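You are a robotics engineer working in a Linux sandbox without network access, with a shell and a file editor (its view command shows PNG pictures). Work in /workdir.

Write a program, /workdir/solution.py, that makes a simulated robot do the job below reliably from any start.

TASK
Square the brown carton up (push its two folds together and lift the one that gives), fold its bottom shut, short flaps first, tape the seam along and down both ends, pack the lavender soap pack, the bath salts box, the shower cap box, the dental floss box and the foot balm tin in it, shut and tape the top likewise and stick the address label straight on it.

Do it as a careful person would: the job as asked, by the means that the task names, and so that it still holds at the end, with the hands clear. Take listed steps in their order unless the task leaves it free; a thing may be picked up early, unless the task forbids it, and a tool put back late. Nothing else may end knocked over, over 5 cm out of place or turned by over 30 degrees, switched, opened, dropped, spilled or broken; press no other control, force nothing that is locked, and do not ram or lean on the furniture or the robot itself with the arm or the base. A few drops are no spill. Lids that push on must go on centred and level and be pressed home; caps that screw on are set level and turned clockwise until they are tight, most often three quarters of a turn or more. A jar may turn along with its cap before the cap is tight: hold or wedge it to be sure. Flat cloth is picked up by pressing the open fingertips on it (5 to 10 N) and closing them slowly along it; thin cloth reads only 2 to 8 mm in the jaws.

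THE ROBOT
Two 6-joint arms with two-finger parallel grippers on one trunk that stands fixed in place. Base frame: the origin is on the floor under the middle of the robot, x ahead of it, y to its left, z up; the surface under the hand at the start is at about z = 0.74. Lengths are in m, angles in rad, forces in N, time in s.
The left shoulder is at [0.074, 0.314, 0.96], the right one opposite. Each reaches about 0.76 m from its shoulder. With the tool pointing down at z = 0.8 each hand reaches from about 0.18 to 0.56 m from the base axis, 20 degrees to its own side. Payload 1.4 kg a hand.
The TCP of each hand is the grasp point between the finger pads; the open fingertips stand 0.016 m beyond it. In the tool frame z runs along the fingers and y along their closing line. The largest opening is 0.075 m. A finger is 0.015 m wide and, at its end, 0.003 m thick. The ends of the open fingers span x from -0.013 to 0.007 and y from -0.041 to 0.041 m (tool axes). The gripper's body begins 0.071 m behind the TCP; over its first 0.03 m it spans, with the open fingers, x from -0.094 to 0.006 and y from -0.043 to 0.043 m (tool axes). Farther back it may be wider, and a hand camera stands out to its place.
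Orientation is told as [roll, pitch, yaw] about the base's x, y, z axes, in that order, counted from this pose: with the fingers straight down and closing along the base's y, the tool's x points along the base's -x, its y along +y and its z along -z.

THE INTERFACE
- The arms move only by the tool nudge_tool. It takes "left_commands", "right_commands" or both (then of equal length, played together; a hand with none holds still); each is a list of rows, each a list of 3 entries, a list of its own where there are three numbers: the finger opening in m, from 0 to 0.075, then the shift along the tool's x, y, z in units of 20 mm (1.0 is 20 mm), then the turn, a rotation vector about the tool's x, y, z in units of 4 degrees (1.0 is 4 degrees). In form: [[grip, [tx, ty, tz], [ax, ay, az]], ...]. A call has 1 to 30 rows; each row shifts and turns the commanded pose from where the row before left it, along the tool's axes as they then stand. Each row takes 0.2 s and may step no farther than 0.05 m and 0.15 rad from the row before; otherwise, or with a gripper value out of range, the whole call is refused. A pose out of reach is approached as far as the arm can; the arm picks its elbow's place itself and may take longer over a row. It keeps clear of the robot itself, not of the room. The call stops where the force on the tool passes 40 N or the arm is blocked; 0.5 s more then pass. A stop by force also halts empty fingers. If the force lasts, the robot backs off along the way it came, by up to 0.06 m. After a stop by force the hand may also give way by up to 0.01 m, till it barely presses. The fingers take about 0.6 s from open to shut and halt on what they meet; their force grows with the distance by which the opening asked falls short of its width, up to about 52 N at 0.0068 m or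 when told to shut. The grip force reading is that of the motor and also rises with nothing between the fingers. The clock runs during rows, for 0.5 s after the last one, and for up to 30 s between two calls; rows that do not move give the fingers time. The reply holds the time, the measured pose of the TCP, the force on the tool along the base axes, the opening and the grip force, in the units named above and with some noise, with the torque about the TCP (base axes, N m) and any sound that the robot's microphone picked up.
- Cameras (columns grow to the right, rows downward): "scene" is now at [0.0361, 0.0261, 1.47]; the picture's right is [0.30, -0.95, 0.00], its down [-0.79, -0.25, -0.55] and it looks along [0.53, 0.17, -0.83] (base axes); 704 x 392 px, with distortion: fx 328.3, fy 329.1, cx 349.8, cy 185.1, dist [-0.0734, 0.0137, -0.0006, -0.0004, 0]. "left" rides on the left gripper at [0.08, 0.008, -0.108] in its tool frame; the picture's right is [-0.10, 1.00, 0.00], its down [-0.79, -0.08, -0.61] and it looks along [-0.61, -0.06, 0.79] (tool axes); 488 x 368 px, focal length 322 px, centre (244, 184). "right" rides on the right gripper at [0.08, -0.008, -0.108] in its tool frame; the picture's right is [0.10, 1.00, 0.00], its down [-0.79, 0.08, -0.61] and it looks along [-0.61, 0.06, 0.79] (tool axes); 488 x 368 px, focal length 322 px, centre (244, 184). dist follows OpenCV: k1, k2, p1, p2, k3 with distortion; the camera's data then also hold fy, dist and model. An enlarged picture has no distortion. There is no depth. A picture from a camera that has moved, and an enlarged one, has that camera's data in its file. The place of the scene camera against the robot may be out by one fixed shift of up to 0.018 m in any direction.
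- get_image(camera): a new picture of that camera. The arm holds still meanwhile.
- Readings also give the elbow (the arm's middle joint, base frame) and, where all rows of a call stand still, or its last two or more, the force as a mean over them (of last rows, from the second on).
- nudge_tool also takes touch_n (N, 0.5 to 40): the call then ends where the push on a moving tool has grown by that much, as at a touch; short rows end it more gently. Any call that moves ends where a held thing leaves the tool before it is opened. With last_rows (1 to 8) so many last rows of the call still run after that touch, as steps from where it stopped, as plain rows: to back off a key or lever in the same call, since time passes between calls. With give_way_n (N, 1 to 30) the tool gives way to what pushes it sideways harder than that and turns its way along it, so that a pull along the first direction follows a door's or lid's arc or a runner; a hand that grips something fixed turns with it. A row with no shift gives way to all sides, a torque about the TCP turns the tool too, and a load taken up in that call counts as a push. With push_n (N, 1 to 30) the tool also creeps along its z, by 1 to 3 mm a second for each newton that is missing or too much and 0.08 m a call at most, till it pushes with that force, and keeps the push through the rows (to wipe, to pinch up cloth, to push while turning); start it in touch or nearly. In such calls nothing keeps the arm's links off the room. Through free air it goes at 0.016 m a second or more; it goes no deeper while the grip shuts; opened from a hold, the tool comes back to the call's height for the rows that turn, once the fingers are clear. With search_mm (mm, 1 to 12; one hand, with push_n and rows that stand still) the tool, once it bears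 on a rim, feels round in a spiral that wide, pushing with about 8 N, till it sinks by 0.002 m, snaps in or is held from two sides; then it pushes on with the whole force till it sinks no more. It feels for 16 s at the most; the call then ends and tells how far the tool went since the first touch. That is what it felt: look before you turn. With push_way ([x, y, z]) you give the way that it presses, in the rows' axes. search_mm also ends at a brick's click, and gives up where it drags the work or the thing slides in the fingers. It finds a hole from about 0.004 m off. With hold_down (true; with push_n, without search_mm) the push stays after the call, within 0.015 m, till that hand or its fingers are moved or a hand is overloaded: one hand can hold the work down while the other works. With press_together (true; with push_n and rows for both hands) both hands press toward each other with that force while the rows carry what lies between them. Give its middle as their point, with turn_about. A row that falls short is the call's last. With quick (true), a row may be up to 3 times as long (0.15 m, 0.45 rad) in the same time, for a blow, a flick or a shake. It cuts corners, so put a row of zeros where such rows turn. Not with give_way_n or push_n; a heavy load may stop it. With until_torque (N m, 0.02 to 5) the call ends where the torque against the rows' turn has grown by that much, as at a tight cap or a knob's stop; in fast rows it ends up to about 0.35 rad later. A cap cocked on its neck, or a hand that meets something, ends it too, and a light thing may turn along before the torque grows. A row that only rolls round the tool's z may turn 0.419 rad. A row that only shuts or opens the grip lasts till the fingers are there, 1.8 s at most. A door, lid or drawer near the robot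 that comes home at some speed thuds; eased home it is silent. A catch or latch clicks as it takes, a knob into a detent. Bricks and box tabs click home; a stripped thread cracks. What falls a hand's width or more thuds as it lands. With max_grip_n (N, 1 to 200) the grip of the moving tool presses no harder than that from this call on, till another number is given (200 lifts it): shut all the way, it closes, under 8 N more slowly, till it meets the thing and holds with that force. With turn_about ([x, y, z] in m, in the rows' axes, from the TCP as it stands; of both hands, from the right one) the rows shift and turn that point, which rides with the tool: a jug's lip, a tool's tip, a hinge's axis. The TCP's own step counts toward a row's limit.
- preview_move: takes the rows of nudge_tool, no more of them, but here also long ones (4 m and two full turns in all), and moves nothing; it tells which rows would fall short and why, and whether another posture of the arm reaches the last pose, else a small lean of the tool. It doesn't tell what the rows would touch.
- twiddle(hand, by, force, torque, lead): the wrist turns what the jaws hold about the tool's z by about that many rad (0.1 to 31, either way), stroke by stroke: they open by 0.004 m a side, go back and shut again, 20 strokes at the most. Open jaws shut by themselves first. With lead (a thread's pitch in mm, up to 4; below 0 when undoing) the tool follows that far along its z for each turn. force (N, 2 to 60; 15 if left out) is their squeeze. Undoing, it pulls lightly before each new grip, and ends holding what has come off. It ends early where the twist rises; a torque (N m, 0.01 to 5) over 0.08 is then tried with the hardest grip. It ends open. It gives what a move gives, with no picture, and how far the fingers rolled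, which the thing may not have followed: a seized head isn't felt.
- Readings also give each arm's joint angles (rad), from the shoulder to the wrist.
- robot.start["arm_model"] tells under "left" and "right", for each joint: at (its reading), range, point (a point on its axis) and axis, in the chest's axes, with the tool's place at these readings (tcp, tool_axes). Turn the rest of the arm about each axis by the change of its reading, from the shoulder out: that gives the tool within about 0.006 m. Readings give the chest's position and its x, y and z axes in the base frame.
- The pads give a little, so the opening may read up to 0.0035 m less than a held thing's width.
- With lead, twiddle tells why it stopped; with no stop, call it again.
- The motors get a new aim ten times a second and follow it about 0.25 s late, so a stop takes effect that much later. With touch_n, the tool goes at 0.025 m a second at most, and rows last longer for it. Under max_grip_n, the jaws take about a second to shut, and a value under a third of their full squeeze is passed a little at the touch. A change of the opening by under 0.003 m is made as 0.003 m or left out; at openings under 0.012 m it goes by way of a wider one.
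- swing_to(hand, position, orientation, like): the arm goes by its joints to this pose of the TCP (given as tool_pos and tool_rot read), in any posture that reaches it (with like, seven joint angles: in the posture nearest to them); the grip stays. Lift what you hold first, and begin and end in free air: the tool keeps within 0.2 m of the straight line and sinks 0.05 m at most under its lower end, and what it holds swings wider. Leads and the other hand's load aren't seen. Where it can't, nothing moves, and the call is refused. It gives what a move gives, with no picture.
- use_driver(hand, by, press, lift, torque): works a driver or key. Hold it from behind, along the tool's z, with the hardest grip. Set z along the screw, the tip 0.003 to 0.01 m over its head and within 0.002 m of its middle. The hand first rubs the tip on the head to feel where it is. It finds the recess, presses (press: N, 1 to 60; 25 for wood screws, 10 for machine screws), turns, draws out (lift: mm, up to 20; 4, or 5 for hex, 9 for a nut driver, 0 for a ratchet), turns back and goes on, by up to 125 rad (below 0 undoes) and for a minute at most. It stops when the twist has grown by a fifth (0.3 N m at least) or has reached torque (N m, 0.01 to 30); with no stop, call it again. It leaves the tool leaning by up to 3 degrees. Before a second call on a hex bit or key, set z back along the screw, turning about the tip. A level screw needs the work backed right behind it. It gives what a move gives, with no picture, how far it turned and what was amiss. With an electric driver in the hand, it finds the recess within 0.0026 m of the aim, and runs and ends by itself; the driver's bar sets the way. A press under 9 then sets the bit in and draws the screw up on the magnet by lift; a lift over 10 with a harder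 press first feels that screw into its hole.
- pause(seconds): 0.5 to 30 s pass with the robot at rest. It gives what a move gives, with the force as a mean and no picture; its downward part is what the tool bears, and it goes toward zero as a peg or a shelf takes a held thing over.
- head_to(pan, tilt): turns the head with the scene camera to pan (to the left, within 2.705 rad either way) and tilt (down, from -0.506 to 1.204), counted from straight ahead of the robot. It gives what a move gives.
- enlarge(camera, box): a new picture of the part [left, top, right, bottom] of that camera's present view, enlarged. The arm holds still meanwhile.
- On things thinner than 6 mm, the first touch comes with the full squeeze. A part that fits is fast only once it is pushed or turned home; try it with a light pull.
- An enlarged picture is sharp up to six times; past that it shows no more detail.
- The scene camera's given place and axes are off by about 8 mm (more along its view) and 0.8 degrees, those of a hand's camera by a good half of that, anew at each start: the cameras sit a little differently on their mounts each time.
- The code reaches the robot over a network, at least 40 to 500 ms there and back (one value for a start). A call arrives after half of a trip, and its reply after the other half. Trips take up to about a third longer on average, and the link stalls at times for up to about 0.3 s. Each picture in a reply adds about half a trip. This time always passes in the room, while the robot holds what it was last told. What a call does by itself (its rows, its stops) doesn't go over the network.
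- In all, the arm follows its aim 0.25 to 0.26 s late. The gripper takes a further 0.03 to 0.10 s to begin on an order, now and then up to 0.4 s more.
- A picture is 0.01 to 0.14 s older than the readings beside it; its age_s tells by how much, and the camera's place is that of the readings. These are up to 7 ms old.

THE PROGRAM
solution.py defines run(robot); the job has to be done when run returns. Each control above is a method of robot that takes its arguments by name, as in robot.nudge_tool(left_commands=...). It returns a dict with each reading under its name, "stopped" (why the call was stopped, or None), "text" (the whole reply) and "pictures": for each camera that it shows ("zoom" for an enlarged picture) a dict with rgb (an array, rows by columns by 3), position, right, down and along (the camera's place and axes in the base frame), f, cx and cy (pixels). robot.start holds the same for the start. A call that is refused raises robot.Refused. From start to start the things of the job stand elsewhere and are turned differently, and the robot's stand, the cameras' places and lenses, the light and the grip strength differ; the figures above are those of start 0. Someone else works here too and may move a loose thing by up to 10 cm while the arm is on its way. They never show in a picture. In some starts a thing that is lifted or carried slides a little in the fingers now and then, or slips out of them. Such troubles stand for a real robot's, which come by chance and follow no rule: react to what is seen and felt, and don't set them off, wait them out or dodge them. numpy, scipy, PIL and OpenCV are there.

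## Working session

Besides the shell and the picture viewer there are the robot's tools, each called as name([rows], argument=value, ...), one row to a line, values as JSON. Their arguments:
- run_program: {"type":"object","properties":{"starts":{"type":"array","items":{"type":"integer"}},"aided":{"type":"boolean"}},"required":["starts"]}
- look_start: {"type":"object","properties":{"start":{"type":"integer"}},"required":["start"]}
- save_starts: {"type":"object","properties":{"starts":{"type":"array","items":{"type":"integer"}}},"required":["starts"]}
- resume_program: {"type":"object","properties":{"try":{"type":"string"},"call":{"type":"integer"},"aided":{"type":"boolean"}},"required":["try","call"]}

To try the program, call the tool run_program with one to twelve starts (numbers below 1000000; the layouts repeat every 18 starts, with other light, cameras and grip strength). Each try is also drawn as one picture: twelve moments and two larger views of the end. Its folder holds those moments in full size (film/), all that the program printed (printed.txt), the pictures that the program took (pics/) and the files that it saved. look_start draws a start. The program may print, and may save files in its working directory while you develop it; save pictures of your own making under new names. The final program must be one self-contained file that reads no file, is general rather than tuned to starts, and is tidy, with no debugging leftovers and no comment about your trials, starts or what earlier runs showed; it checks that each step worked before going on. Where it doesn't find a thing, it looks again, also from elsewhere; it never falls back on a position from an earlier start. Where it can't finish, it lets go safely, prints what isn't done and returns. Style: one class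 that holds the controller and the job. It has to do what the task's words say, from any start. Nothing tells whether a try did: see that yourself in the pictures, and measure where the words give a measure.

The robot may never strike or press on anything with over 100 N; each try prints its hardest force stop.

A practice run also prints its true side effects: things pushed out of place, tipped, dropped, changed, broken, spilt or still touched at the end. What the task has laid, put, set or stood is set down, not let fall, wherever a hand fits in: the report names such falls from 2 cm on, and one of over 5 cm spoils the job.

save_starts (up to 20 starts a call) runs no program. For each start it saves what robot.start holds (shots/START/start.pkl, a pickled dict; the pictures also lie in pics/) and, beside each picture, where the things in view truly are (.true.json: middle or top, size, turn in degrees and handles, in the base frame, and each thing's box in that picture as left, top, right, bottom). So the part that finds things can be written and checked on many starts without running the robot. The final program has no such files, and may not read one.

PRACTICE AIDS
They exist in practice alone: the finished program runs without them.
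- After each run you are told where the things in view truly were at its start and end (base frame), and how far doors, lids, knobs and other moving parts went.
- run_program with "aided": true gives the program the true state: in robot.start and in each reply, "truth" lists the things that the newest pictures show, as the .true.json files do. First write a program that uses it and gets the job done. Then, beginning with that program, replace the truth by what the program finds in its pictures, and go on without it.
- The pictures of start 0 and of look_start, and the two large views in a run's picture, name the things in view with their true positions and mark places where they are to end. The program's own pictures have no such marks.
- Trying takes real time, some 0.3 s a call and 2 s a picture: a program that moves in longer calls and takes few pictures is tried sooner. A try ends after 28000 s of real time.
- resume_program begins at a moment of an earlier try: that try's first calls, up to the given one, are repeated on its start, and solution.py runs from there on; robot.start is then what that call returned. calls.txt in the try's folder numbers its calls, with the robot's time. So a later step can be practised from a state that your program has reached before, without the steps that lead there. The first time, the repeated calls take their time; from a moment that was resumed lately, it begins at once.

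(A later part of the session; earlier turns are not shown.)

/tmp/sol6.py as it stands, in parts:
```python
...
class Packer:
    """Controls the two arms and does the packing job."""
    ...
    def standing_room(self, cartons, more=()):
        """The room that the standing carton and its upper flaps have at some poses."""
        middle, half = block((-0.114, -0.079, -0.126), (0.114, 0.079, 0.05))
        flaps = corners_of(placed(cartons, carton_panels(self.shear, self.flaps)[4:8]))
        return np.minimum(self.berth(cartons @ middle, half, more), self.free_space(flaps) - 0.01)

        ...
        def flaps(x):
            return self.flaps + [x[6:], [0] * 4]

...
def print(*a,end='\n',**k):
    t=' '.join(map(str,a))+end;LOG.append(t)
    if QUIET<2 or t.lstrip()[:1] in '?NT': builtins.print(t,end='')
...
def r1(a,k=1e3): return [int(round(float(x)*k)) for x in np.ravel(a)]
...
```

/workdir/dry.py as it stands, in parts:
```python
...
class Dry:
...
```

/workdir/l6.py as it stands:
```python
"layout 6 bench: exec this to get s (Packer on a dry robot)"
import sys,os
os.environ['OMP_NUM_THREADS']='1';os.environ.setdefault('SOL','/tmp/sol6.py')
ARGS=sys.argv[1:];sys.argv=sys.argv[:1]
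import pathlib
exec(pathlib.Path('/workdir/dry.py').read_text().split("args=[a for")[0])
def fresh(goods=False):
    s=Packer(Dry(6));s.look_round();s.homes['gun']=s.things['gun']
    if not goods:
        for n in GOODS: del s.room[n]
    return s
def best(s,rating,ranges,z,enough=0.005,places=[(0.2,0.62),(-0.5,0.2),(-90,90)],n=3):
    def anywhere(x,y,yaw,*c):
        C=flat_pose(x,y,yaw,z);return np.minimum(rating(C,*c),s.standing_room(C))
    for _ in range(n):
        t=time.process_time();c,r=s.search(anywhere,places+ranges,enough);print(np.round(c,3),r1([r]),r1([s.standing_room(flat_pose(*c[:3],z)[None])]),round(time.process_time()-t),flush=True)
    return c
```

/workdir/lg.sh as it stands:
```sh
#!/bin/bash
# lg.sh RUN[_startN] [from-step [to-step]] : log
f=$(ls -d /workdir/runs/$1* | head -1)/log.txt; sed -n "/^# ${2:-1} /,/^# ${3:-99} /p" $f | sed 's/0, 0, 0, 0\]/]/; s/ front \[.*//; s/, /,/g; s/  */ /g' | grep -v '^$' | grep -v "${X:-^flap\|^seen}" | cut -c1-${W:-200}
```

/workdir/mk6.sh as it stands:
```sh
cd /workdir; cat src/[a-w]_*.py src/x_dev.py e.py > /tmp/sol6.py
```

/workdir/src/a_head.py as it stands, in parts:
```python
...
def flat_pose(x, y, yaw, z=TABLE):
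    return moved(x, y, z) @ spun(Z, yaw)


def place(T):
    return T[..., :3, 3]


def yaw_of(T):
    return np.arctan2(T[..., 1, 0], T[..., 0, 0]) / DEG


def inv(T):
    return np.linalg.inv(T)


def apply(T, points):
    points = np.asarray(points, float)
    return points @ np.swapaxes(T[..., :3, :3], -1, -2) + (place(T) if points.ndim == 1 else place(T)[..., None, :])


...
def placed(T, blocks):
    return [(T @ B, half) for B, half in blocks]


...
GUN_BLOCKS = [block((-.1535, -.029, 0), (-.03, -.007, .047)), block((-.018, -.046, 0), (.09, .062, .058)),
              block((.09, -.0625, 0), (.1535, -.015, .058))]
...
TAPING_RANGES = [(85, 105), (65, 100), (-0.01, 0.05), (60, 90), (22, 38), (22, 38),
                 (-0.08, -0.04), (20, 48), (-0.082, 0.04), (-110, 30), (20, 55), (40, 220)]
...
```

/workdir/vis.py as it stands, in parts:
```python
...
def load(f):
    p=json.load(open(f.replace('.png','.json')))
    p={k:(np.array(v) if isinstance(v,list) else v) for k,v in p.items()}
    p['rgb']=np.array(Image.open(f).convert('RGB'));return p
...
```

```bash
cd /workdir && ./mk6.sh && cat > l7.py <<'EOF'
exec(open('/workdir/l6.py').read())
def state(run,tag):
    s=Packer(Dry(6));d=pickle.load(open(f'/workdir/runs/{run}/{tag}.pkl','rb'));s.__dict__.update(d);return s
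EOF
cat > /tmp/p.py <<'EOF'
exec(open('/workdir/l7.py').read())
for st in ARGS:
    s=state(f'138_start{st}','s7')
    print(st,'table',r1(s.table[:2,3]),round(yaw_of(s.table),1),'carton',r1(s.carton[:2,3]),round(yaw_of(s.carton)),np.round(s.flaps[0]),{n.split()[0]:r1(apply(inv(s.table),place(T))[:2]) for n,T in s.things.items()},'gun home',r1(apply(inv(s.table),place(s.homes['gun']))[:2]))
    c=best(s,partial(s.taping_rate,[]),TAPING_RANGES,s.carton[2,3],places=[(0.33,0.42),(-0.36,-0.22),(-75,-40)],n=2)
    C=flat_pose(*c[:3],s.carton[2,3]);print(' table frame',r1(apply(inv(s.table),place(C))[:2]),round(c[2]-yaw_of(s.table)),'gun-home room',r1([s.standing_room(C[None],placed(s.homes['gun'],GUN_BLOCKS))]))
EOF
(python3 /tmp/p.py 6 24 > /tmp/o1.txt 2>&1 & python3 /tmp/p.py 42 60 > /tmp/o2.txt 2>&1; wait); cat /tmp/o1.txt /tmp/o2.txt; grep -n "FURNITURE\|BEFORE_COLUMN\|^ASIDE\|TAPING_RANGES" -A2 src/a_head.py
```

```text
6 table [453, -251] -45.5 carton [347, -114] 83 [46. 98. 35. 93.] {'carton': [-155, 101], 'gun': [-113, -576], 'label': [-36, -147], 'lavender': [-268, 359], 'bath': [-208, 306], 'shower': [-280, 303], 'dental': [-188, 369], 'foot': [-146, 327]} gun home [-113, -576]
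[  0.35   -0.22  -40.     92.191  78.385   0.017  73.084  36.184  36.762  -0.075  30.415  -0.038 -45.455  25.907  64.332] [-29] [-29] 11
[  0.35   -0.22  -40.062  90.945  89.116   0.029  78.07   30.876  36.207  -0.063  33.138  -0.042 -44.578  33.715  49.982] [-29] [-29] 10
 table frame [-94, -52] 5 gun-home room [-29]
24 table [454, -252] -45.4 carton [375, -74] 96 [47. 93. 44. 96.] {'carton': [-122, 91], 'gun': [-118, -578], 'label': [-29, -119], 'lavender': [-266, 361], 'bath': [-205, 298], 'shower': [-278, 289], 'dental': [-170, 366], 'foot': [-127, 321]} gun home [-118, -578]
[  0.373  -0.23  -75.     93.171  69.995   0.036  67.231  22.418  23.639  -0.053  40.683  -0.081 -10.236  36.864 138.42 ] [-40] [-40] 11
[  0.37   -0.222 -74.72   94.389  87.121   0.013  73.112  22.313  23.613  -0.058  45.199  -0.082 -10.896  36.689 142.835] [-40] [-40] 10
 table frame [-80, -38] -29 gun-home room [-40]
42 table [451, -252] -45.8 carton [350, -124] 80 [46. 93. 37. 93.] {'carton': [-148, 66], 'gun': [-111, -577], 'label': [112, -418], 'lavender': [-270, 355], 'bath': [-207, 292], 'shower': [-283, 283], 'dental': [-191, 382], 'foot': [-130, 324]} gun home [-111, -577]
[  0.368  -0.294 -54.511  87.22   91.536   0.046  73.599  36.674  38.     -0.08   45.191  -0.04  -52.252  52.77  143.78 ] [5] [7] 11
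[  0.37   -0.293 -54.799  89.22   97.973   0.023  89.082  34.183  38.     -0.077  47.753  -0.052 -52.915  54.43  141.321] [5] [6] 3
 table frame [-28, -87] -9 gun-home room [6]
60 table [452, -252] -46.3 carton [346, -99] 80 [46. 93. 35. 94.] {'carton': [-123, 76], 'gun': [-112, -580], 'label': [-13, -132], 'lavender': [-264, 363], 'bath': [-200, 303], 'shower': [-279, 297], 'dental': [-165, 372], 'foot': [-127, 325]} gun home [-112, -580]
[  0.369  -0.22  -40.    103.433  88.608   0.032  82.035  26.083  33.79   -0.054  44.732  -0.035 -33.336  28.753  67.176] [-36] [-36] 10
[  0.369  -0.22  -40.    104.771  69.743   0.043  71.81   30.812  26.479  -0.056  38.036  -0.046 -38.7    34.511  57.26 ] [-36] [-36] 11
 table frame [-80, -38] 6 gun-home room [-36]
403:TAPING_RANGES = [(85, 105), (65, 100), (-0.01, 0.05), (60, 90), (22, 38), (22, 38),
404-                 (-0.08, -0.04), (20, 48), (-0.082, 0.04), (-110, 30), (20, 55), (40, 220)]
405-ALONG_WALL, ALONG_TOP, GENTLY = 6.0, 8.0, 2.6
--
534:FURNITURE = [block((0, 0, -0.1), (0.7, TABLE_LEFT, 1.5)), block((-0.012, -0.012, 0.3), (0.7, TABLE_LEFT, 1.5)),
535-             block((-0.06, 0.28, 0.3), (0, 0.46, 1.5)),
536-             block((-1.5, -1.5, -1), (1, TABLE_RIGHT, 1.5)), block((TABLE_BACK, -1, 0), (0.7, -0.1, 0.35))]
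--
541:BEFORE_COLUMN = flat_pose(-0.143, 0.085, -90, 0)
542:ASIDE = {'foot balm tin': (-0.118, 0.325), 'dental floss box': (-0.168, 0.375), 'lavender soap pack': (-0.265, 0.374),
543-         'bath salts box': (-0.2, 0.308), 'shower cap box': (-0.282, 0.303)}
544-
```

```bash
cd /workdir && for s in 6 24 42 60; do echo == $s; W=170 ./lg.sh 138_start$s 0 2 | grep 'found label\|^#\|^?' ; done; sed -n 1,32p src/c_finding.py; sed -n 56,200p src/c_finding.py; grep -n "^LOOKS" -A12 src/a_head.py
```

```text
== 6
# 0 finding the things t=0 cpu=0
found label r [240,-615,-46] [-11,4,-1] 20
# 1 making room t=74 cpu=5
? step 1 the arm was stopped: stopped in row 4 (left hand): the held thing left the tool; the commanded pose is now the measured one make_room:1565 shift:2718 take:2292 m
found label s [322,-328,-13] [71,291,32] 49
# 2 laying the tape gun ready t=360 cpu=28
== 24
# 0 finding the things t=0 cpu=0
found label r [234,-617,-45] [-17,2,0] 21
# 1 making room t=71 cpu=5
found label s [349,-314,73] [98,305,118] 39
# 2 laying the tape gun ready t=320 cpu=24
== 42
# 0 finding the things t=0 cpu=0
found label r [237,-617,-46] [-14,2,-1] 21
# 1 making room t=76 cpu=5
? step 1 the dental floss box is not between the fingers make_room:1565 shift:2718 take:2287 check_grip:2302
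found label r [225,-626,-46] [-26,-7,-1] 6
? step 1 the carton does not come along make_room:1572
found label r [229,-624,-45] [-22,-5,0] 12
# 2 laying the tape gun ready t=498 cpu=38
== 60
# 0 finding the things t=0 cpu=0
found label r [235,-614,-44] [-16,5,1] 22
# 1 making room t=71 cpu=5
found label s [348,-333,-11] 60
# 2 laying the tape gun ready t=297 cpu=23

    # ---------------------------------------------------------------- finding things

    def fit_room(self, picture):
        """The workplace's frame that fits the lines in a picture best, and how well (1 is perfect)."""
        logs = np.log(cv2.GaussianBlur(picture['rgb'], (0, 0), 1.2) + 4)
        signs = np.dstack([logs.mean(2) / 0.5, (logs[..., 0] - logs[..., 2]) / 0.1])
        signs[picture['clear'] < 1] = np.nan
        grid = np.arange(-1.2, 1.2, 0.005)
        plan = sample(signs, project(picture, vec(grid[:, None], grid, TABLE)), np.nan)
        points, outward, kinds = np.hstack([np.broadcast_arrays(np.linspace(a, b, count),
                                                                1j * (a - b) / abs(a - b), kind)
                                            for a, b, count, kind in TABLE_LINES])

        def beside(x, y, yaw, gap):
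            cells = (x + 1j * y + np.exp(1j * yaw * DEG) * (points + gap * outward)) / 0.005 + 240.5 + 240.5j
            return plan[(*(np.clip(part, 0, 479).astype(int) for part in (cells.real, cells.imag)),
                         kinds.real.astype(int))]

        def rating(*frame, gaps=(0.006, 0.016)):
            steps = [beside(*frame, gap) - beside(*frame, -gap) for gap in gaps]
            return np.nan_to_num(np.clip(steps, -1, 1)).mean((0, -1))

        frames = vec(*np.meshgrid(np.arange(0.2, 0.8, 0.02), np.arange(-0.5, 0.5, 0.02), np.arange(-60, 61, 4)))
        rates = np.array([rating(*part.reshape(-1, 3).T[..., None], gaps=[0.02]) for part in frames])
        likely, leeway = frames.reshape(-1, 3)[np.argsort(-rates.ravel())[:4]], vec(0.03, 0.03, 5)
        frame, rate = max((self.search(rating, np.c_[one - leeway, one + leeway]) for one in likely),
                          key=lambda fit: fit[1])
        return flat_pose(*frame), rate / max(np.isfinite(beside(*frame, 0.016) - beside(*frame, -0.016)).mean(), 0.65)

    def on_table(self, points):
        """How far points lie within the table's open edges."""
    def match(self, name, picture, shape):
        """The misfit and the pose with which a shape (points of its hull) best covers a patch of a thing's colour."""
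        hue, spread, levels, _ = LOOKS[name]
        hues, saturation, light = colours(picture['rgb'])
        rows, columns = np.indices(light.shape)
        ground, spots = (on_level(picture, vec(columns, rows), TABLE + z) for z in (0, shape[:, 2].max()))
        inside = (np.maximum(self.on_table(ground), self.on_table(spots)) > -0.04) & (picture['clear'] > 0)
        inside &= block_distance(self.room['furniture'][0], spots) > -0.06
        inside &= apply(inv(self.table), spots)[..., 0] < TABLE_BACK + 0.035
        if name == 'label':
            strength = np.exp(light - np.median(light[inside & (saturation < 0.25)])) * (saturation < 0.3)
        else:
            strength = saturation * (np.abs(wrap(hues - hue)) < spread) * ((saturation < 0.78) | (name != 'carton'))
        area, fits = cv2.contourArea(cv2.convexHull(shape[:, :2].astype(np.float32))), []
        link = int(picture['f'] * (0.06 if name == 'gun' else 0.006) / (picture['pose'][2, 3] - TABLE)) + 1
        for level in levels:
            mask = cv2.morphologyEx((inside & (strength > level)).astype(np.uint8), cv2.MORPH_OPEN, np.ones((3, 3)))
            count, groups, stats, _ = cv2.connectedComponentsWithStats(cv2.dilate(mask, np.ones((link, link))))
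            for group in 1 + np.argsort(-stats[1:, cv2.CC_STAT_AREA])[:8]:
                pixels = cv2.convexHull(cv2.findNonZero(mask * (groups == group)))[:, 0]
                covered = cv2.contourArea(spots[pixels[:, 1], pixels[:, 0], :2].astype(np.float32))
                if 0.3 < covered / area < 3.5:
                    T, misfit, plain = fit_hull(picture, pixels.astype(float), shape)
                    fits.append((misfit / np.sqrt(area) + 0.03 * (1 - plain), T))
        misfit, T = min(fits, key=lambda fit: fit[0], default=(1, None))
        return misfit, T if T is None else self.right_way_round(name, picture, light, T)

    def right_way_round(self, name, picture, light, T):
        """Turns a pose round where the dark mark lies at the other end: the carton's slots, the label's feeder."""
        if name == 'carton':
            marks = vec(np.linspace(-0.047, -0.023, 25)[:, None], np.r_[-0.115:-0.06:0.005, 0.06:0.115:0.005], 0.008)
        elif name == 'label':
            marks = vec(np.linspace(-0.046, -0.034, 7)[:, None], np.linspace(-0.025, 0.025, 40), FEEDER_TOP)
        else:
            return T

        def mark(T):
            pixels = project(picture, apply(T, marks))
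            values = np.where(sample(picture['clear'], pixels) > 0.99, sample(light, pixels), np.nan)
            if name == 'label':
                return np.nan_to_num(np.abs(np.diff(values))).mean()
            return np.nan_to_num(values[:-10] + values[10:] - 2 * values[5:-5]).mean(1).max()

        return max(T, T @ spun(Z, 180), key=mark)

    def put(self, name, T):
        self.things[name] = T
        if name == 'carton':
            self.carton = lying(*T[:2, 3], yaw_of(T))
        else:
            self.room[name] = placed(T, SHAPES.get(name) or [box_of(self.sizes[name])])

    def views(self, name):
        """Pictures in which to look for a thing: where it was, then all over the table, then from the hands."""
        spots = apply(self.table, vec(-0.08, vec(-0.2, 0.2, -0.6), 0))
        if name in self.things:
            yield self.scene_picture(place(self.things[name]), 0.24 if name in ('carton', 'gun') else 0.15)
            spots = np.vstack([place(self.things[name]), spots])
        self.park(*HANDS)
        for spot in spots:
            yield self.scene_picture(spot, 0.28)
        for spot in spots:
            hand = 'left' if spot[1] > 0 else 'right'
            for q in self.viewpoints(hand, spot, 2):
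                self.travel(hand, forward(hand, q))
                yield self.hand_picture(hand)
            self.park(hand)

    def find(self, name):
        """The pose of a thing on the table, from new pictures."""
        for picture in self.views(name):
            T = self.locate(name, picture)
            if T is not None:
                self.put(name, T)
                self.dfound(name, picture)
                return T
        raise Trouble(f'the {name} is nowhere to be seen')

    def still_there(self, name, hand):
        """Takes a close look from the hand that is about to take a thing, and tells whether it lies as expected.

        Where that look does not show one of the goods well, the hand makes way for the scene camera and comes back.
        """
        part, offset = ('handle', moved(-0.088, HANDLE_Y, 0)) if name == 'gun' else (name, np.eye(4))
        before, size, hover = self.things[name] @ offset, self.sizes.get(name, Y), self.aimed(hand)

        def accepted(T, leeway):
            if T is None or self.sizes.get(name, Y) is not size:
                return False
            period = 1 if size[0] == size[1] else 90 if 0 < size[0] - size[1] < 0.006 else 180
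            turn = wrap(yaw_of(T) - yaw_of(before), period)
            if np.linalg.norm(place(T) - place(before)) > leeway or abs(turn) > 12:
                return False
            self.put(name, flat_pose(*T[:2, 3], yaw_of(before) + turn) @ inv(offset))
            return True

        picture = self.hand_picture(hand)
        if accepted(close := self.locate(part, picture), 0.03):
            self.dfound(name, picture)
            return True
        print('?still', name, close is not None and r1(place(close) - place(before)), self.misfit)
        self.park(hand)
        if accepted(self.find(name) @ offset, 0.008) and close is None and name in GOODS:
            self.travel(hand, hover)
            return True
        return False

    def find_room(self):
        table, rate = self.fit_room(self.scene_picture())
        print('!room', r1(table[:2, 3]), r1([yaw_of(table), rate * 100], 1))
        found = rate > 0.55 - 0.025 * self.failures
        if found:
            self.table, self.room['furniture'] = table, placed(table, FURNITURE)
        return found

    def look_round(self):
        """Finds the workplace, calibrates arms and cameras, and finds all the things of the job."""
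        self.park(*HANDS)
        for pan in (self.state['head pan, tilt'][0], 0, -0.8, 0.8):
            self.turn_head(pan)
            if self.find_room():
                break
        else:
            raise Trouble('the table is nowhere to be seen')
        x, y, _ = apply(self.table, (-0.08, -0.19, 0))
        self.turn_head(np.arctan2(y, x))
        self.room['unknown'] = [block((TABLE_FRONT, -1, 0), (1, TABLE_LEFT, 0.08), self.table)]
        for _ in range(3):
            self.find('carton')
            if self.calibrate():
                break
        else:
            raise Trouble('the cameras do not agree on where the carton is')
        self.find_room()
        pictures = [self.scene_picture(apply(self.table, (x, y, 0)), 0.27) for x, y in ((-0.15, 0.17), (0, -0.5))]
        for name in THINGS:
            T = self.locate(name, pictures[name not in GOODS])
            if T is None:
                self.find(name)
            else:
                self.put(name, T)
                self.dfound(name, pictures[name not in GOODS])
        del self.room['unknown']

564:LOOKS = {'carton': (38, 14, (0.22, 0.3), box_points(vec(LENGTH + WIDTH + 0.002, 2 * (HINGE[0] + FLAP), 0.008))),
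565-         'gun': (-148, 18, (0.3, 0.42), np.vstack([corners_of([block((-.151, -.028, .017), (-.025, -.008, .045))]),
566-                                                    ring(0.036, 0.008, 0.052, 0.036)])),
567-         'handle': (-148, 18, (0.3, 0.42), corners_of([block((-0.063, -0.01, 0.017), (0.063, 0.01, 0.045))])),
568-         'label': (0, 180, (1.25, 1.6, 2.1, 2.7), box_points(vec(*LABEL, 0)) + FEEDER_TOP * Z),
569-         'lavender soap pack': (-87, 30, (0.2, 0.3), None),
570-         'shower cap box': (-23, 26, (0.2, 0.3), None),
571-         'foot balm tin': (22, 15, (0.5, 0.75), None),
572-         'dental floss box': (124, 28, (0.2, 0.3), None),
573-         'bath salts box': (176, 19, (0.25, 0.4), None)}
574-SHAPES = {'gun': GUN_BLOCKS, 'label': FEEDER}
575-THINGS = [*SHAPES, *GOODS]
576-
```

```bash
cd /workdir && cat pl.py; python3 pl.py 138_start24 300 322; grep -h "found label" runs/13[1-2]_start*/log.txt runs/125_start*/log.txt | awk '{print $3, $NF}' | sort -k1,1 -k2,2n | awk '{a[$1]=a[$1]" "$2} END{for(k in a) print k, a[k]}'
```

```text
import sys,glob,json
d=glob.glob('/workdir/runs/'+sys.argv[1]+'*')[0];a,b=map(float,sys.argv[2:4])
L=[l.split() for l in open(d+'/calls.txt')];L=[l for l in L if l[3] in('get_image','enlarge')]
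F=[f for f in sorted(glob.glob(d+'/pics/*.png'),key=lambda f:int(f.split('/')[-1].split('_')[0])) if '/000_' not in f]
print(len(L),len(F),file=sys.stderr)
print(*[f'{f.split("/")[-1]}@{l[1]}' for l,f in zip(L,F) if a<=float(l[1])<=b])
185_right.png@300.4 188_right.png@305.8 192_zoom.png@311.9 193_zoom.png@316.3 194_zoom.png@316.7 195_zoom.png@317.0 196_zoom.png@317.5 199_zoom.png@321.4 200_zoom.png@321.8
1,  4 7
r  3 3 4 5 5 5 5 5 6 6 6 6 7 7 10 11 11 11 11 13 13 14 16 16 18 18 22
s  3 3 3 3 3 3 3 3 3 3 3 3 3 3 3 3 3 3 3 3 4 4 4 4 4 4 4 4 4 4 5 5 5 5 5 5 5 5 5 5 5 5 5 5 5 6 6 6 6 6 6 6 6 6 6 6 6 6 6 7 7 7 7 7 8 8176 176
```

```bash
cd /workdir && cat mont.py; python3 - <<'EOF'
from PIL import Image
fs=['193','194','195','196']
ims=[Image.open(f'/workdir/runs/138_start24/pics/{f}_zoom.png').convert('RGB').resize((500,500*392//704)) for f in fs]
ims=[Image.open(f'/workdir/runs/138_start24/pics/{f}_zoom.png').convert('RGB') for f in fs]
print([i.size for i in ims])
ims=[i.resize((450,int(450*i.size[1]/i.size[0]))) for i in ims]
H=max(i.size[1] for i in ims)
M=Image.new('RGB',(900,2*H))
for k,i in enumerate(ims): M.paste(i,(450*(k%2),H*(k//2)))
M.save('/workdir/v/a.png')
EOF
```

```text
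import sys
from PIL import Image, ImageDraw
def mont(files,out,cols=2,scale=1.0,labels=True):
    ims=[Image.open(f).convert('RGB') for f in files]
    ims=[i.resize((int(i.width*scale),int(i.height*scale)),Image.LANCZOS) for i in ims]
    w=max(i.width for i in ims);h=max(i.height for i in ims)
    rows=(len(ims)+cols-1)//cols
    W=Image.new('RGB',(w*cols,h*rows))
    for k,i in enumerate(ims):
        if labels: ImageDraw.Draw(i).text((3,3),'/'.join(files[k].split('/')[-3:]).replace('/pics',''),fill=(255,255,0))
        W.paste(i,((k%cols)*w,(k//cols)*h))
    W.save(out)
if __name__=='__main__':
    mont(sys.argv[4:],sys.argv[1],int(sys.argv[2]),float(sys.argv[3]))
[(704, 390), (704, 390), (704, 390), (704, 390)]
```

View /workdir/v/a.png

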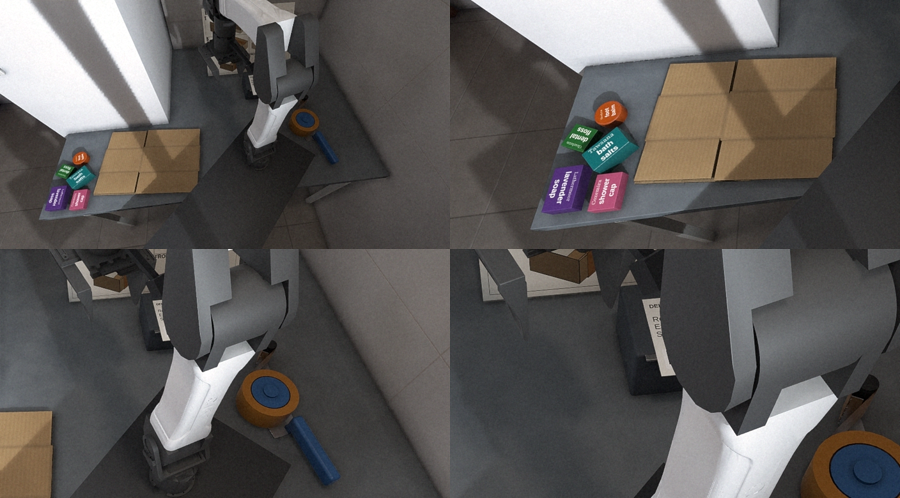

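```bash
cd /workdir && W=170 X='^seen\|^\[ \|^!ripple' ./lg.sh 138_start42 1 2 | grep -v '^found \(lav\|bath\|show\|dent\|foot\)' | tail -42;  W=170 X='^seen\|^\[ \|^!ripple' ./lg.sh 138_start24 2 4 | head -70
```

```text
# 1 making room t=76 cpu=5
!shift foot balm tin [-32.07 -0.06 33.79 0.59 0.07 -39.23] [16]
!shift dental floss box [ 54.28 0.42 45.52 0.6 0.14 -39.59] [-3]
MOVED dental floss box [38,56,0,0,0] take:2284 shift:2718 make_room:1565
? step 1 the dental floss box is not between the fingers make_room:1565 shift:2718 take:2287 check_grip:2302
!survey [168,-294,746] [-140,2] [2,0,0,0,] [95]
!survey [168,-294,746] [-140,2] [4,0,0,0,] [95]
!in None 0 False ([-451,4,-20],18.0,0)
!in left 0 False ([-451,4,-20],18.0,0)
!in left 0 False ([-451,4,-20],18.0,0)
!in left 0 False ([-451,4,-20],18.0,0)
!shift dental floss box [ 75.34 0.26 44.04 0.58 0.15 -44.72] [5]
!shift lavender soap pack [-52.54 1.03 3.32 0.52 0.19 44.77] [12]
!shift bath salts box [113.51 7.42 -20.54 0.51 0.1 32.21] [11]
MOVED bath salts box [0,1,0,8,0] grip:843 take:2285 shift:2718
!shift shower cap box [116.92 -0.03 36.19 0.45 0.15 -33.78] [-7]
found carton s [160,-300,-141] [-21,-4,-1] 24
!survey [168,-294,746] [-140,2] [4,0,0,0,] [94]
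!pull [286,-195,746] [522,22,740] [-97,13,-33] [19]
MOVED brown carton [165,153,0,0,0] pull:1554 make_room:1569
!room [451,-251] [-45,90]
found carton s [325,-148,-140] [-21,-6,0] 20
!cal [99,88,99,93,96,101,96,102,65,97,68,49,86,99] [336,-146] -140.4 [-21,6,15,4,1,-12,-6,1,17,7,-16,-62,0,-1,-5,4,1,2,-30,11,1,52,-15,-34,0,6,1,-2,0,-1]
!room [451,-254] [-46,86]
found gun s [-38,-575,-36] [-12,1,-1] 10
found label r [225,-626,-46] [-26,-7,-1] 6
? step 1 the carton does not come along make_room:1572
!survey [336,-146,746] [-140,2] [2,0,-1,-1,] [100]
!survey [336,-146,746] [-140,2] [2,0,-1,-1,] [100]
found carton s [332,-147,-140] 16
!survey [336,-146,746] [-140,2] [2,0,-1,-1,] [99]
!pull [455,-47,746] [524,16,740] [-32,4,-108] [20]
MOVED bath salts box [4,-1,-2,4,-1] pull:1554 make_room:1569
!room [451,-254] [-46,87]
found carton s [388,-96,-140] 16
MOVED brown carton [56,51,0,1,0] travel:1016 calibrate:1413 look_round:1212
!cal [100,93,101,90,94,88,96,100,91,100,102,91,99,100] [390,-94] -139.9 [-24,6,15,5,0,-11,-4,-4,21,6,-17,-61,-1,0,-6,2,2,3,-22,3,13,47,-15,-29,1,6,-1,-5,-1,-1]
!room [451,-252] [-46,86]
found gun s [-40,-575,-36] [-14,1,-1] 11
found label r [229,-624,-45] [-22,-5,0] 12
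# 2 laying the tape gun ready t=498 cpu=38
# 2 laying the tape gun ready t=320 cpu=24
# 3 squaring the carton up t=321 cpu=24
found carton s [378,-100,-141] 16
!survey [383,-99,746] [-141,2] [0,0,0,0,] [99]
!slide [ 0.45 -0.1 5.32 -0. 0. -0.14 -0.04 126.88 14.08 69.87 0.12 0.03 -44.57 0. -88.3 ] [-7]
MOVED bath salts box [12,9,-3,8,0] slide:1526 square_up:1746
MOVED shower cap box [3,4,-1,6,-2] slide:1526 square_up:1746
found carton s [428,-100,-136] 11
!survey [428,-100,746] [-136,2] [0,0,0,0,] [98]
!pinch [-10] [1,12,50,54]
!pinch [-9] [0,12,50,54]
!glance right [-1,2,-1] [0,0,0,-1] [6,95]
pinch l[-229,253,500]F[0,-1,0]w0.0 r[67,-3,95]F[1,22,-3]w70.7 
roll l[-228,253,501]F[0,-2,0]w0.0 r[67,27,77]F[1,15,0]w70.7 BBF=-48.4 
!survey [428,-100,746] [-137,2] [0,0,0,-1,] [92]
up l[-227,253,501]F[0,-2,0]w0.0 r[349,253,-110]F[0,-1,0]w74.6 BBF=-22.3 
!plan [-23,70,322,20,377,-58] [1,1] [-14,36,24,-203,70,88,3,-41,19,21] [-4]
? step 3 there is no room to square the carton up square_up:1751 plan_squaring:1690 demand:929
found carton s [429,-100,-136] 12
!survey [428,-100,746] [-137,2] [0,0,0,0,] [94]
!pinch [-10] [1,12,50,56]
!survey [428,-100,746] [-137,2] [0,0,0,0,] [93]
up l[-226,253,501]F[0,-1,0]w22.1 r[349,252,-109]F[0,-1,0]w74.6 BBF=-22.3 
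!plan [-62,71,323,20,371,-78] [1,1] [-24,36,23,-203,69,87,-16,-18,11,4] [-4]
? step 3 there is no room to square the carton up square_up:1751 plan_squaring:1690 demand:929
found carton s [429,-101,-136] 12
!survey [428,-100,746] [-137,2] [0,0,0,0,] [95]
!pinch [-10] [1,12,50,54]
!slide [ 0.45 -0.1 1.78 0. 0. -0.13 -0.02 119.67 8.57 86.13 0.1 0.02 -163.4 2.88 14.82] [-7]
~ [0,1,-3,1,0,-1]found carton s [432,-101,-135] 12
!survey [432,-100,746] [-136,2] [0,0,0,0,] [94]
!pinch [-10] [1,13,48,52]
!survey [432,-100,746] [-136,2] [0,0,0,0,] [94]
up l[-233,252,500]F[0,-2,0]w0.0 r[354,251,-100]F[0,-3,0]w0.0 BBF=-22.3 
!plan [-20,82,339,20,387,-70] [1,1] [-11,36,25,-198,70,88,-27,-13,15,20] [-4]
!cmdgap [217,147,5] travel 1016
flap l[-232,253,500]F[0,-2,0]w0.0 r[98,47,78]F[-1,4,2]w2.6 BBF=-48.7 
bent l[-232,253,500]F[0,-2,0]w0.0 r[94,49,53]F[0,7,-2]w2.6 BBF=-85.9 C[496,-41,746]y-134t2 
MOVED bath salts box [9,2,0,10,0] square_up:1767
MOVED shower cap box [2,3,0,5,0] square_up:1767
!survey [335,26,849] [162,2] [0,0,-50,0,] [73,75]
tilt l[35,-3,164]F[-1,0,-3]w44.8 r[90,47,88]F[0,0,-1]w2.6 BBF=-54.3 C[415,-7,857]y162t64 
!grip right [-15,1,19] [-1,-11]
flap l[8,-3,97]F[-1,1,-2]w3.2 r[90,47,88]F[0,0,-1]w2.6 BBF=-54 C[416,-5,856]y162t65 FBF=5.5 LBF=-4.8 
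141 l[153,-64,90]F[-1,-4,-2]w3.2 r[-37,64,112]F[4,4,2]w2.6 BBF=-28 C[401,10,879]y126t80 FBF=-3.5 LW=135 RW=135 
93 l[90,-93,96]F[1,-1,-1]w3.2 r[16,88,112]F[0,0,2]w2.6 BBF=-21.4 C[439,-3,865]y144t85 FBF=-7.2 
!survey [376,-77,866] [142,90] [-1,0,-37,0,] [100]
!survey [376,-76,866] [142,90] [-1,1,-37,-1,] [99]
# 4 folding the short flaps of the bottom t=540 cpu=73
```

```bash
cd /workdir && for s in 6 42 60; do echo == $s; W=170 X='^seen\|^\[ \|^!ripple' ./lg.sh 138_start$s 1 4 | grep '^!plan\|^!slide\|^!pinch\|MOVED\|^!pull\|^!shift\|^?\|found carton\|cmdgap'; done; W=190 X='^seen\|^\[ \|^!ripple' ./lg.sh 138_start42 4 21 | grep 'MOVED\|^?\|^#\|cmdgap\|^!there\|^!here\|^!end\|^!upright\|^!slide\|^!label\|^!hold'
```

```text
== 6
!shift foot balm tin [ 3.32 -0.03 37.05 0.59 0.07 -41.95] [16]
? step 1 the arm was stopped: stopped in row 4 (left hand): the held thing left the tool; the commanded pose is now the measured one make_room:1565 shift:2718 take:2292 m
!shift foot balm tin [ 6.8 0.16 31.21 0.58 0.08 -42.01] [19]
!shift dental floss box [-82.11 -0.1 34.32 0.58 0.15 27.12] [-4]
!shift lavender soap pack [-27.37 0.46 3.42 0.52 0.19 -41.03] [13]
!shift bath salts box [-180. 6.58 -16.21 0.51 0.1 -98.94] [6]
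MOVED bath salts box [-3,3,0,6,0] grip:843 take:2285 shift:2718
!shift shower cap box [124.84 0.48 44.28 0.46 0.15 -33.43] [-1]
MOVED bath salts box [15,1,-2,-2,0] lay:2312 shift:2719 make_room:1565
MOVED shower cap box [1,-1,-10,-1,-20] lay:2318 shift:2719 make_room:1565
found carton s [162,-296,-140] [-18,-1,0] 20
!pull [287,-194,746] [521,22,740] [-106,12,-33] [19]
MOVED brown carton [217,203,0,1,0] pull:1554 make_room:1569
found carton s [384,-91,-139] [-16,1,0] 15
found carton s [385,-94,-139] 16
!slide [ 0.42 -0.07 14.4 0.02 0.05 -0.15 0.01 118.5 25.64 9.63 0.08 0.02 163.12 0.08 16.16] [-4]
MOVED lavender soap pack [9,22,0,17,-1] slide:1526 square_up:1746
MOVED bath salts box [19,26,0,-12,0] slide:1526 square_up:1746
MOVED shower cap box [7,11,0,0,0] slide:1526 square_up:1746
MOVED dental floss box [20,5,-1,-19,-2] slide:1526 square_up:1746
found carton s [417,-69,-130] 10
!pinch [-10] [1,9,60,63]
!pinch [-10] [0,9,60,63]
!plan [-22,74,363,14,386,-55] [1,1] [-14,30,24,-175,70,89,-53,-22,11,17] [12]
== 42
!shift foot balm tin [-32.07 -0.06 33.79 0.59 0.07 -39.23] [16]
!shift dental floss box [ 54.28 0.42 45.52 0.6 0.14 -39.59] [-3]
MOVED dental floss box [38,56,0,0,0] take:2284 shift:2718 make_room:1565
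? step 1 the dental floss box is not between the fingers make_room:1565 shift:2718 take:2287 check_grip:2302
!shift dental floss box [ 75.34 0.26 44.04 0.58 0.15 -44.72] [5]
!shift lavender soap pack [-52.54 1.03 3.32 0.52 0.19 44.77] [12]
!shift bath salts box [113.51 7.42 -20.54 0.51 0.1 32.21] [11]
MOVED bath salts box [0,1,0,8,0] grip:843 take:2285 shift:2718
!shift shower cap box [116.92 -0.03 36.19 0.45 0.15 -33.78] [-7]
found carton s [160,-300,-141] [-21,-4,-1] 24
!pull [286,-195,746] [522,22,740] [-97,13,-33] [19]
MOVED brown carton [165,153,0,0,0] pull:1554 make_room:1569
found carton s [325,-148,-140] [-21,-6,0] 20
? step 1 the carton does not come along make_room:1572
found carton s [332,-147,-140] 16
!pull [455,-47,746] [524,16,740] [-32,4,-108] [20]
MOVED bath salts box [4,-1,-2,4,-1] pull:1554 make_room:1569
found carton s [388,-96,-140] 16
MOVED brown carton [56,51,0,1,0] travel:1016 calibrate:1413 look_round:1212
found carton s [386,-95,-140] 16
!slide [ 0.4 -0.11 4.22 -0.02 -0. -0.14 -0.03 122.83 6.36 45.34 0.14 -0.01 -131.94 0.29 -0.11] [9]
found carton s [390,-100,-134] 16
!slide [ 0.41 -0.11 6.83 -0. -0. -0.14 -0.04 84. 4.16 -23.74 0.15 -0.01 -130.18 0.52 18.25] [10]
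found carton s [395,-100,-124] [-14,-4,0] 15
!pinch [-10] [1,0,59,59]
MOVED brown carton [-8,9,0,15,0] travel:1016 raise_flap:1596 square_up:1749
!plan [-27,60,356,-117,344,-101] [1,1] [-21,30,24,-166,67,89,-45,-42,15,18] [9]
!cmdgap [2,94,112] join_in 1728
== 60
!shift foot balm tin [ -6.75 -0.42 31.6 0.59 0.07 -23.44] [12]
!shift dental floss box [-102.43 -0.02 43.68 0.6 0.14 34.85] [-5]
!shift lavender soap pack [ 10.86 0.31 2.13 0.53 0.19 -46.03] [14]
!shift bath salts box [ 55.73 7.04 32.97 0.53 0.1 -91.17] [5]
!shift shower cap box [ 84.21 0.21 35.95 0.47 0.15 -46.65] [1]
found carton s [160,-296,-140] [-20,-1,0] 21
!pull [286,-194,746] [524,18,740] [-95,11,-40] [19]
MOVED brown carton [229,192,0,10,0] pull:1554 make_room:1569
found carton s [405,-114,-130] [-14,-2,0] 14
found carton s [408,-115,-130] 13
!slide [ 0.45 -0.1 -4.88 -0.01 0. -0.13 -0.03 51.47 2.69 -59.92 0.14 -0.03 -135.86 0. -21.48] [-7]
found carton s [423,-110,-135] 11
!pinch [-10] [1,12,48,52]
!pinch [-9] [1,12,48,52]
!plan [-20,90,351,1,376,-69] [1,1] [-16,37,25,-172,70,88,-61,-18,16,19] [8]
!cmdgap [222,146,7] travel 1016
# 4 folding the short flaps of the bottom t=688 cpu=55
!here [52. 13.735 52. 29.636] [-92]
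!there [ 0.356 -0.127 73.714 65. 24.59 56.167 24.585] [11]
!here [53.365 24.065 54.381 23.71 ] [12]
MOVED brown carton [4,2,0,3,1] sweep:1818 fold_short_flaps:1828
# 5 folding the front flap of the bottom t=765 cpu=63
!here [-0.521 0.816 54.185 79.419] [6]
MOVED brown carton [-4,1,1,2,0] crease:1886
# 6 folding the back flap of the bottom t=797 cpu=65
!here [-0.507 -0.782 72.562 73.886] [4]
# 7 taping the bottom t=832 cpu=67
!here [92.09 89.999 -0.001 90. 38. 38. -0.077 20. 0.032 28.582 20. 46.697] [-89]
!there [ 0.369 -0.3 118.318 88.108 66.045 0.03 83.598 38. 38. -0.071 45.175 -0.082 -51.93 53.273 151.923] [2]
!here [ 89.272 87.952 0.045 82.788 37.405 38. -0.074 44.813 -0.073 -48.22 54.391 146.576] [1]
!there [ 0.369 -0.296 124.498 87.58 89.516 0.037 88.846 34.394 38. -0.07 47.37 -0.045 -36.336 53.724 44.881] [5]
!here [ 87.229 86.831 0.045 71.067 37.894 37.898 -0.08 42.164 -0.042 -36.151 52.748 41.98 ] [6]
MOVED blue tape gun [1,-4,0,0,0] grip:843 take:2285 tape:2563
MOVED brown carton [5,2,-1,5,2] roll:2435 run_tape:2613 tape:2569
# 8 turning the carton over t=1110 cpu=115
!end [3] right 0 -1 [ 0.03 48.42 0.3 -0.09 -81.44 0.02 0.79 30.77 0.34 -0.1 -20.94]
!hold [ -0.06 0.06 -58.96 54.63 136.15] [-6]
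!cmdgap [50,-39,58] travel 1016
MOVED brown carton [-3,-4,0,0,0] press_on:2104 hold_down:2128 stand_on_end:2199
!cmdgap [6,74,86] stand_on_end 2204
!cmdgap [2,76,92] stand_on_end 2204
!cmdgap [2,76,93] stand_on_end 2204
!cmdgap [2,76,93] stand_on_end 2208
!cmdgap [7,71,88] stand_on_end 2209
!cmdgap [36,-57,88] ease_off 2109
!upright [13] left 2 [ -0.03 0.67 37.23 0.34 -0.11 -18.11]
MOVED brown carton [1,4,0,14,1] grip:843 leave_flap:1992 stand_upright:2242
MOVED brown carton [-13,-7,0,1,0] leave_flap:1993 stand_upright:2242 turn_over:2271
MOVED brown carton [1,0,0,-4,0] travel:1016 park:1443 stand_upright:2243
# 9 packing the lavender soap pack t=1202 cpu=134
!here [ 154.8 28.1 -45.126 180. 4.195 -173.561] [10]
!here [0.347] [10]
# 10 packing the bath salts box t=1272 cpu=138
!here [0.984] [10]
# 11 packing the shower cap box t=1306 cpu=141
!here [0.409] [-78]
!there [ 0.32 -0.117 -147.123 0.064] [8]
!here [0.43] [-56]
!there [ 0.324 -0.108 -145.771 0.388] [9]
!here [0.08] [10]
# 12 packing the dental floss box t=1403 cpu=155
!here [0.413] [10]
MOVED lavender soap pack [-3,4,-1,0,-1] pack:2793
# 13 packing the foot balm tin t=1440 cpu=159
!here [0.206] [10]
# 14 folding the short flaps of the top t=1504 cpu=166
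!here [52. 16.567 59.652 18.754] [-120]
!there [ 0.329 -0.117 -101.121 55.393 24.09 54.317 24.145] [11]
!here [55.353 23.903 54.259 24.257] [12]
# 15 folding the front flap of the top t=1591 cpu=176
!here [-0.868 -0.913 75.185 72. ] [2]
!there [ 0.317 -0.123 -99.257 -0.86 -0.251 76. 80.031] [5]
!here [-0.606 -0.715 76. 78.63 ] [5]
MOVED bath salts box [8,0,-1,-1,-1] crease:1881
MOVED shower cap box [8,-5,-2,-2,-3] crease:1881
MOVED dental floss box [2,-4,-2,-2,-3] crease:1881
MOVED foot balm tin [5,-6,-2,2,-3] crease:1881
# 16 folding the back flap of the top t=1655 cpu=187
!here [-0.203 0.195 65.149 77.836] [5]
MOVED lavender soap pack [-6,-1,-1,-1,-1] crease:1881
MOVED dental floss box [-5,0,0,2,0] crease:1881
MOVED foot balm tin [-4,-1,0,1,0] crease:1881
# 17 taping the top t=1686 cpu=189
!here [91.732 94.864 0.044 89.375 38. 36.974 -0.043 23.56 -0.082 28.91 30.331 49.711] [-67]
!there [ 0.381 -0.3 -64.019 88.492 88.43 0.018 75.035 35.523 37.596 -0.07 40.134 -0.079 -42.449 55. 167.909] [-5]
!here [ 91.733 85.003 -0.001 90. 22.083 38. -0.056 39.795 -0.082 -37.168 49.71 164.493] [-3]
!there [ 0.378 -0.275 -65.006 99.402 83.491 -0. 74.404 22. 37.909 -0.069 44.274 -0.077 -26.492 53.721 44.116] [-4]
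MOVED blue tape gun [1,-4,0,1,0] grip:843 take:2285 tape:2563
!cmdgap [171,10,122] press_on 2104
!cmdgap [148,10,111] roll 2435
MOVED shower cap box [3,-4,0,-1,0] roll:2435 run_tape:2616 tape:2569
!cmdgap [79,10,21] roll 2435
# 18 laying the label on t=1942 cpu=237
!here [-39.377 0.872 30. 34.812 0.638] [3]
!there [ 0.325 -0.224 -114.479 11.264 -0.456 26.691 29.758 0.276] [8]
!slide [ 0.32 -0.22 -48.55 0. 0. -0.08 0.03 16.14 33.82 2.23 0.06 -0.04 27.2 0. -19.18] [11]
~ [0,1,-4,1,1,0]~~ [0,1,-4,1,1,0]MOVED brown carton [-54,127,-1,-45,0] slide:1526 arrange:1933 stick_label:2837
MOVED lavender soap pack [-10,99,-2,-45,-1] slide:1526 arrange:1933 stick_label:2837
MOVED bath salts box [-94,93,-1,-45,0] slide:1526 arrange:1933 stick_label:2837
MOVED shower cap box [-107,37,0,-44,0] slide:1526 arrange:1933 stick_label:2837
MOVED dental floss box [6,41,0,-44,0] slide:1526 arrange:1933 stick_label:2837
MOVED foot balm tin [-48,40,-1,-45,0] slide:1526 arrange:1933 stick_label:2837
!here [11.881 -0.301 26.253 30.023 0.075] [9]
MOVED address label [1,-1,8,0,0] grip:843 stick_label:2847
MOVED address label [-31,27,90,-1,33] stick_label:2855
MOVED address label [147,372,11,117,11] travel:1016 stick_label:2857
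MOVED address label [5,13,-23,0,0] stick_label:2861
MOVED address label [-5,-14,-19,-1,-1] stick_label:2861
MOVED address label [-2,-8,-11,0,-14] stick_label:2861
MOVED address label [-2,-4,-10,0,-13] stick_label:2861
MOVED address label [1,-2,-6,0,-16] stick_label:2861
MOVED address label [-1,-3,-10,0,0] stick_label:2863
!labelled [-1,31,114,76] 0 {'name': 'address label','centre': [0.364,-0.239,0.845],'size': [0.076,0.114,0.0],'yaw': -20.0,'tilt': 0,'foot_top_z': [0.845,0.845]}
# 19 pressing the label t=2028 cpu=242
!labelled [-1,31,114,76] 0 {'name': 'address label','centre': [0.364,-0.239,0.845],'size': [0.076,0.114,0.0],'yaw': -20.0,'tilt': 0,'foot_top_z': [0.844,0.845]}
# 20 putting the tape gun back t=2067 cpu=244
```

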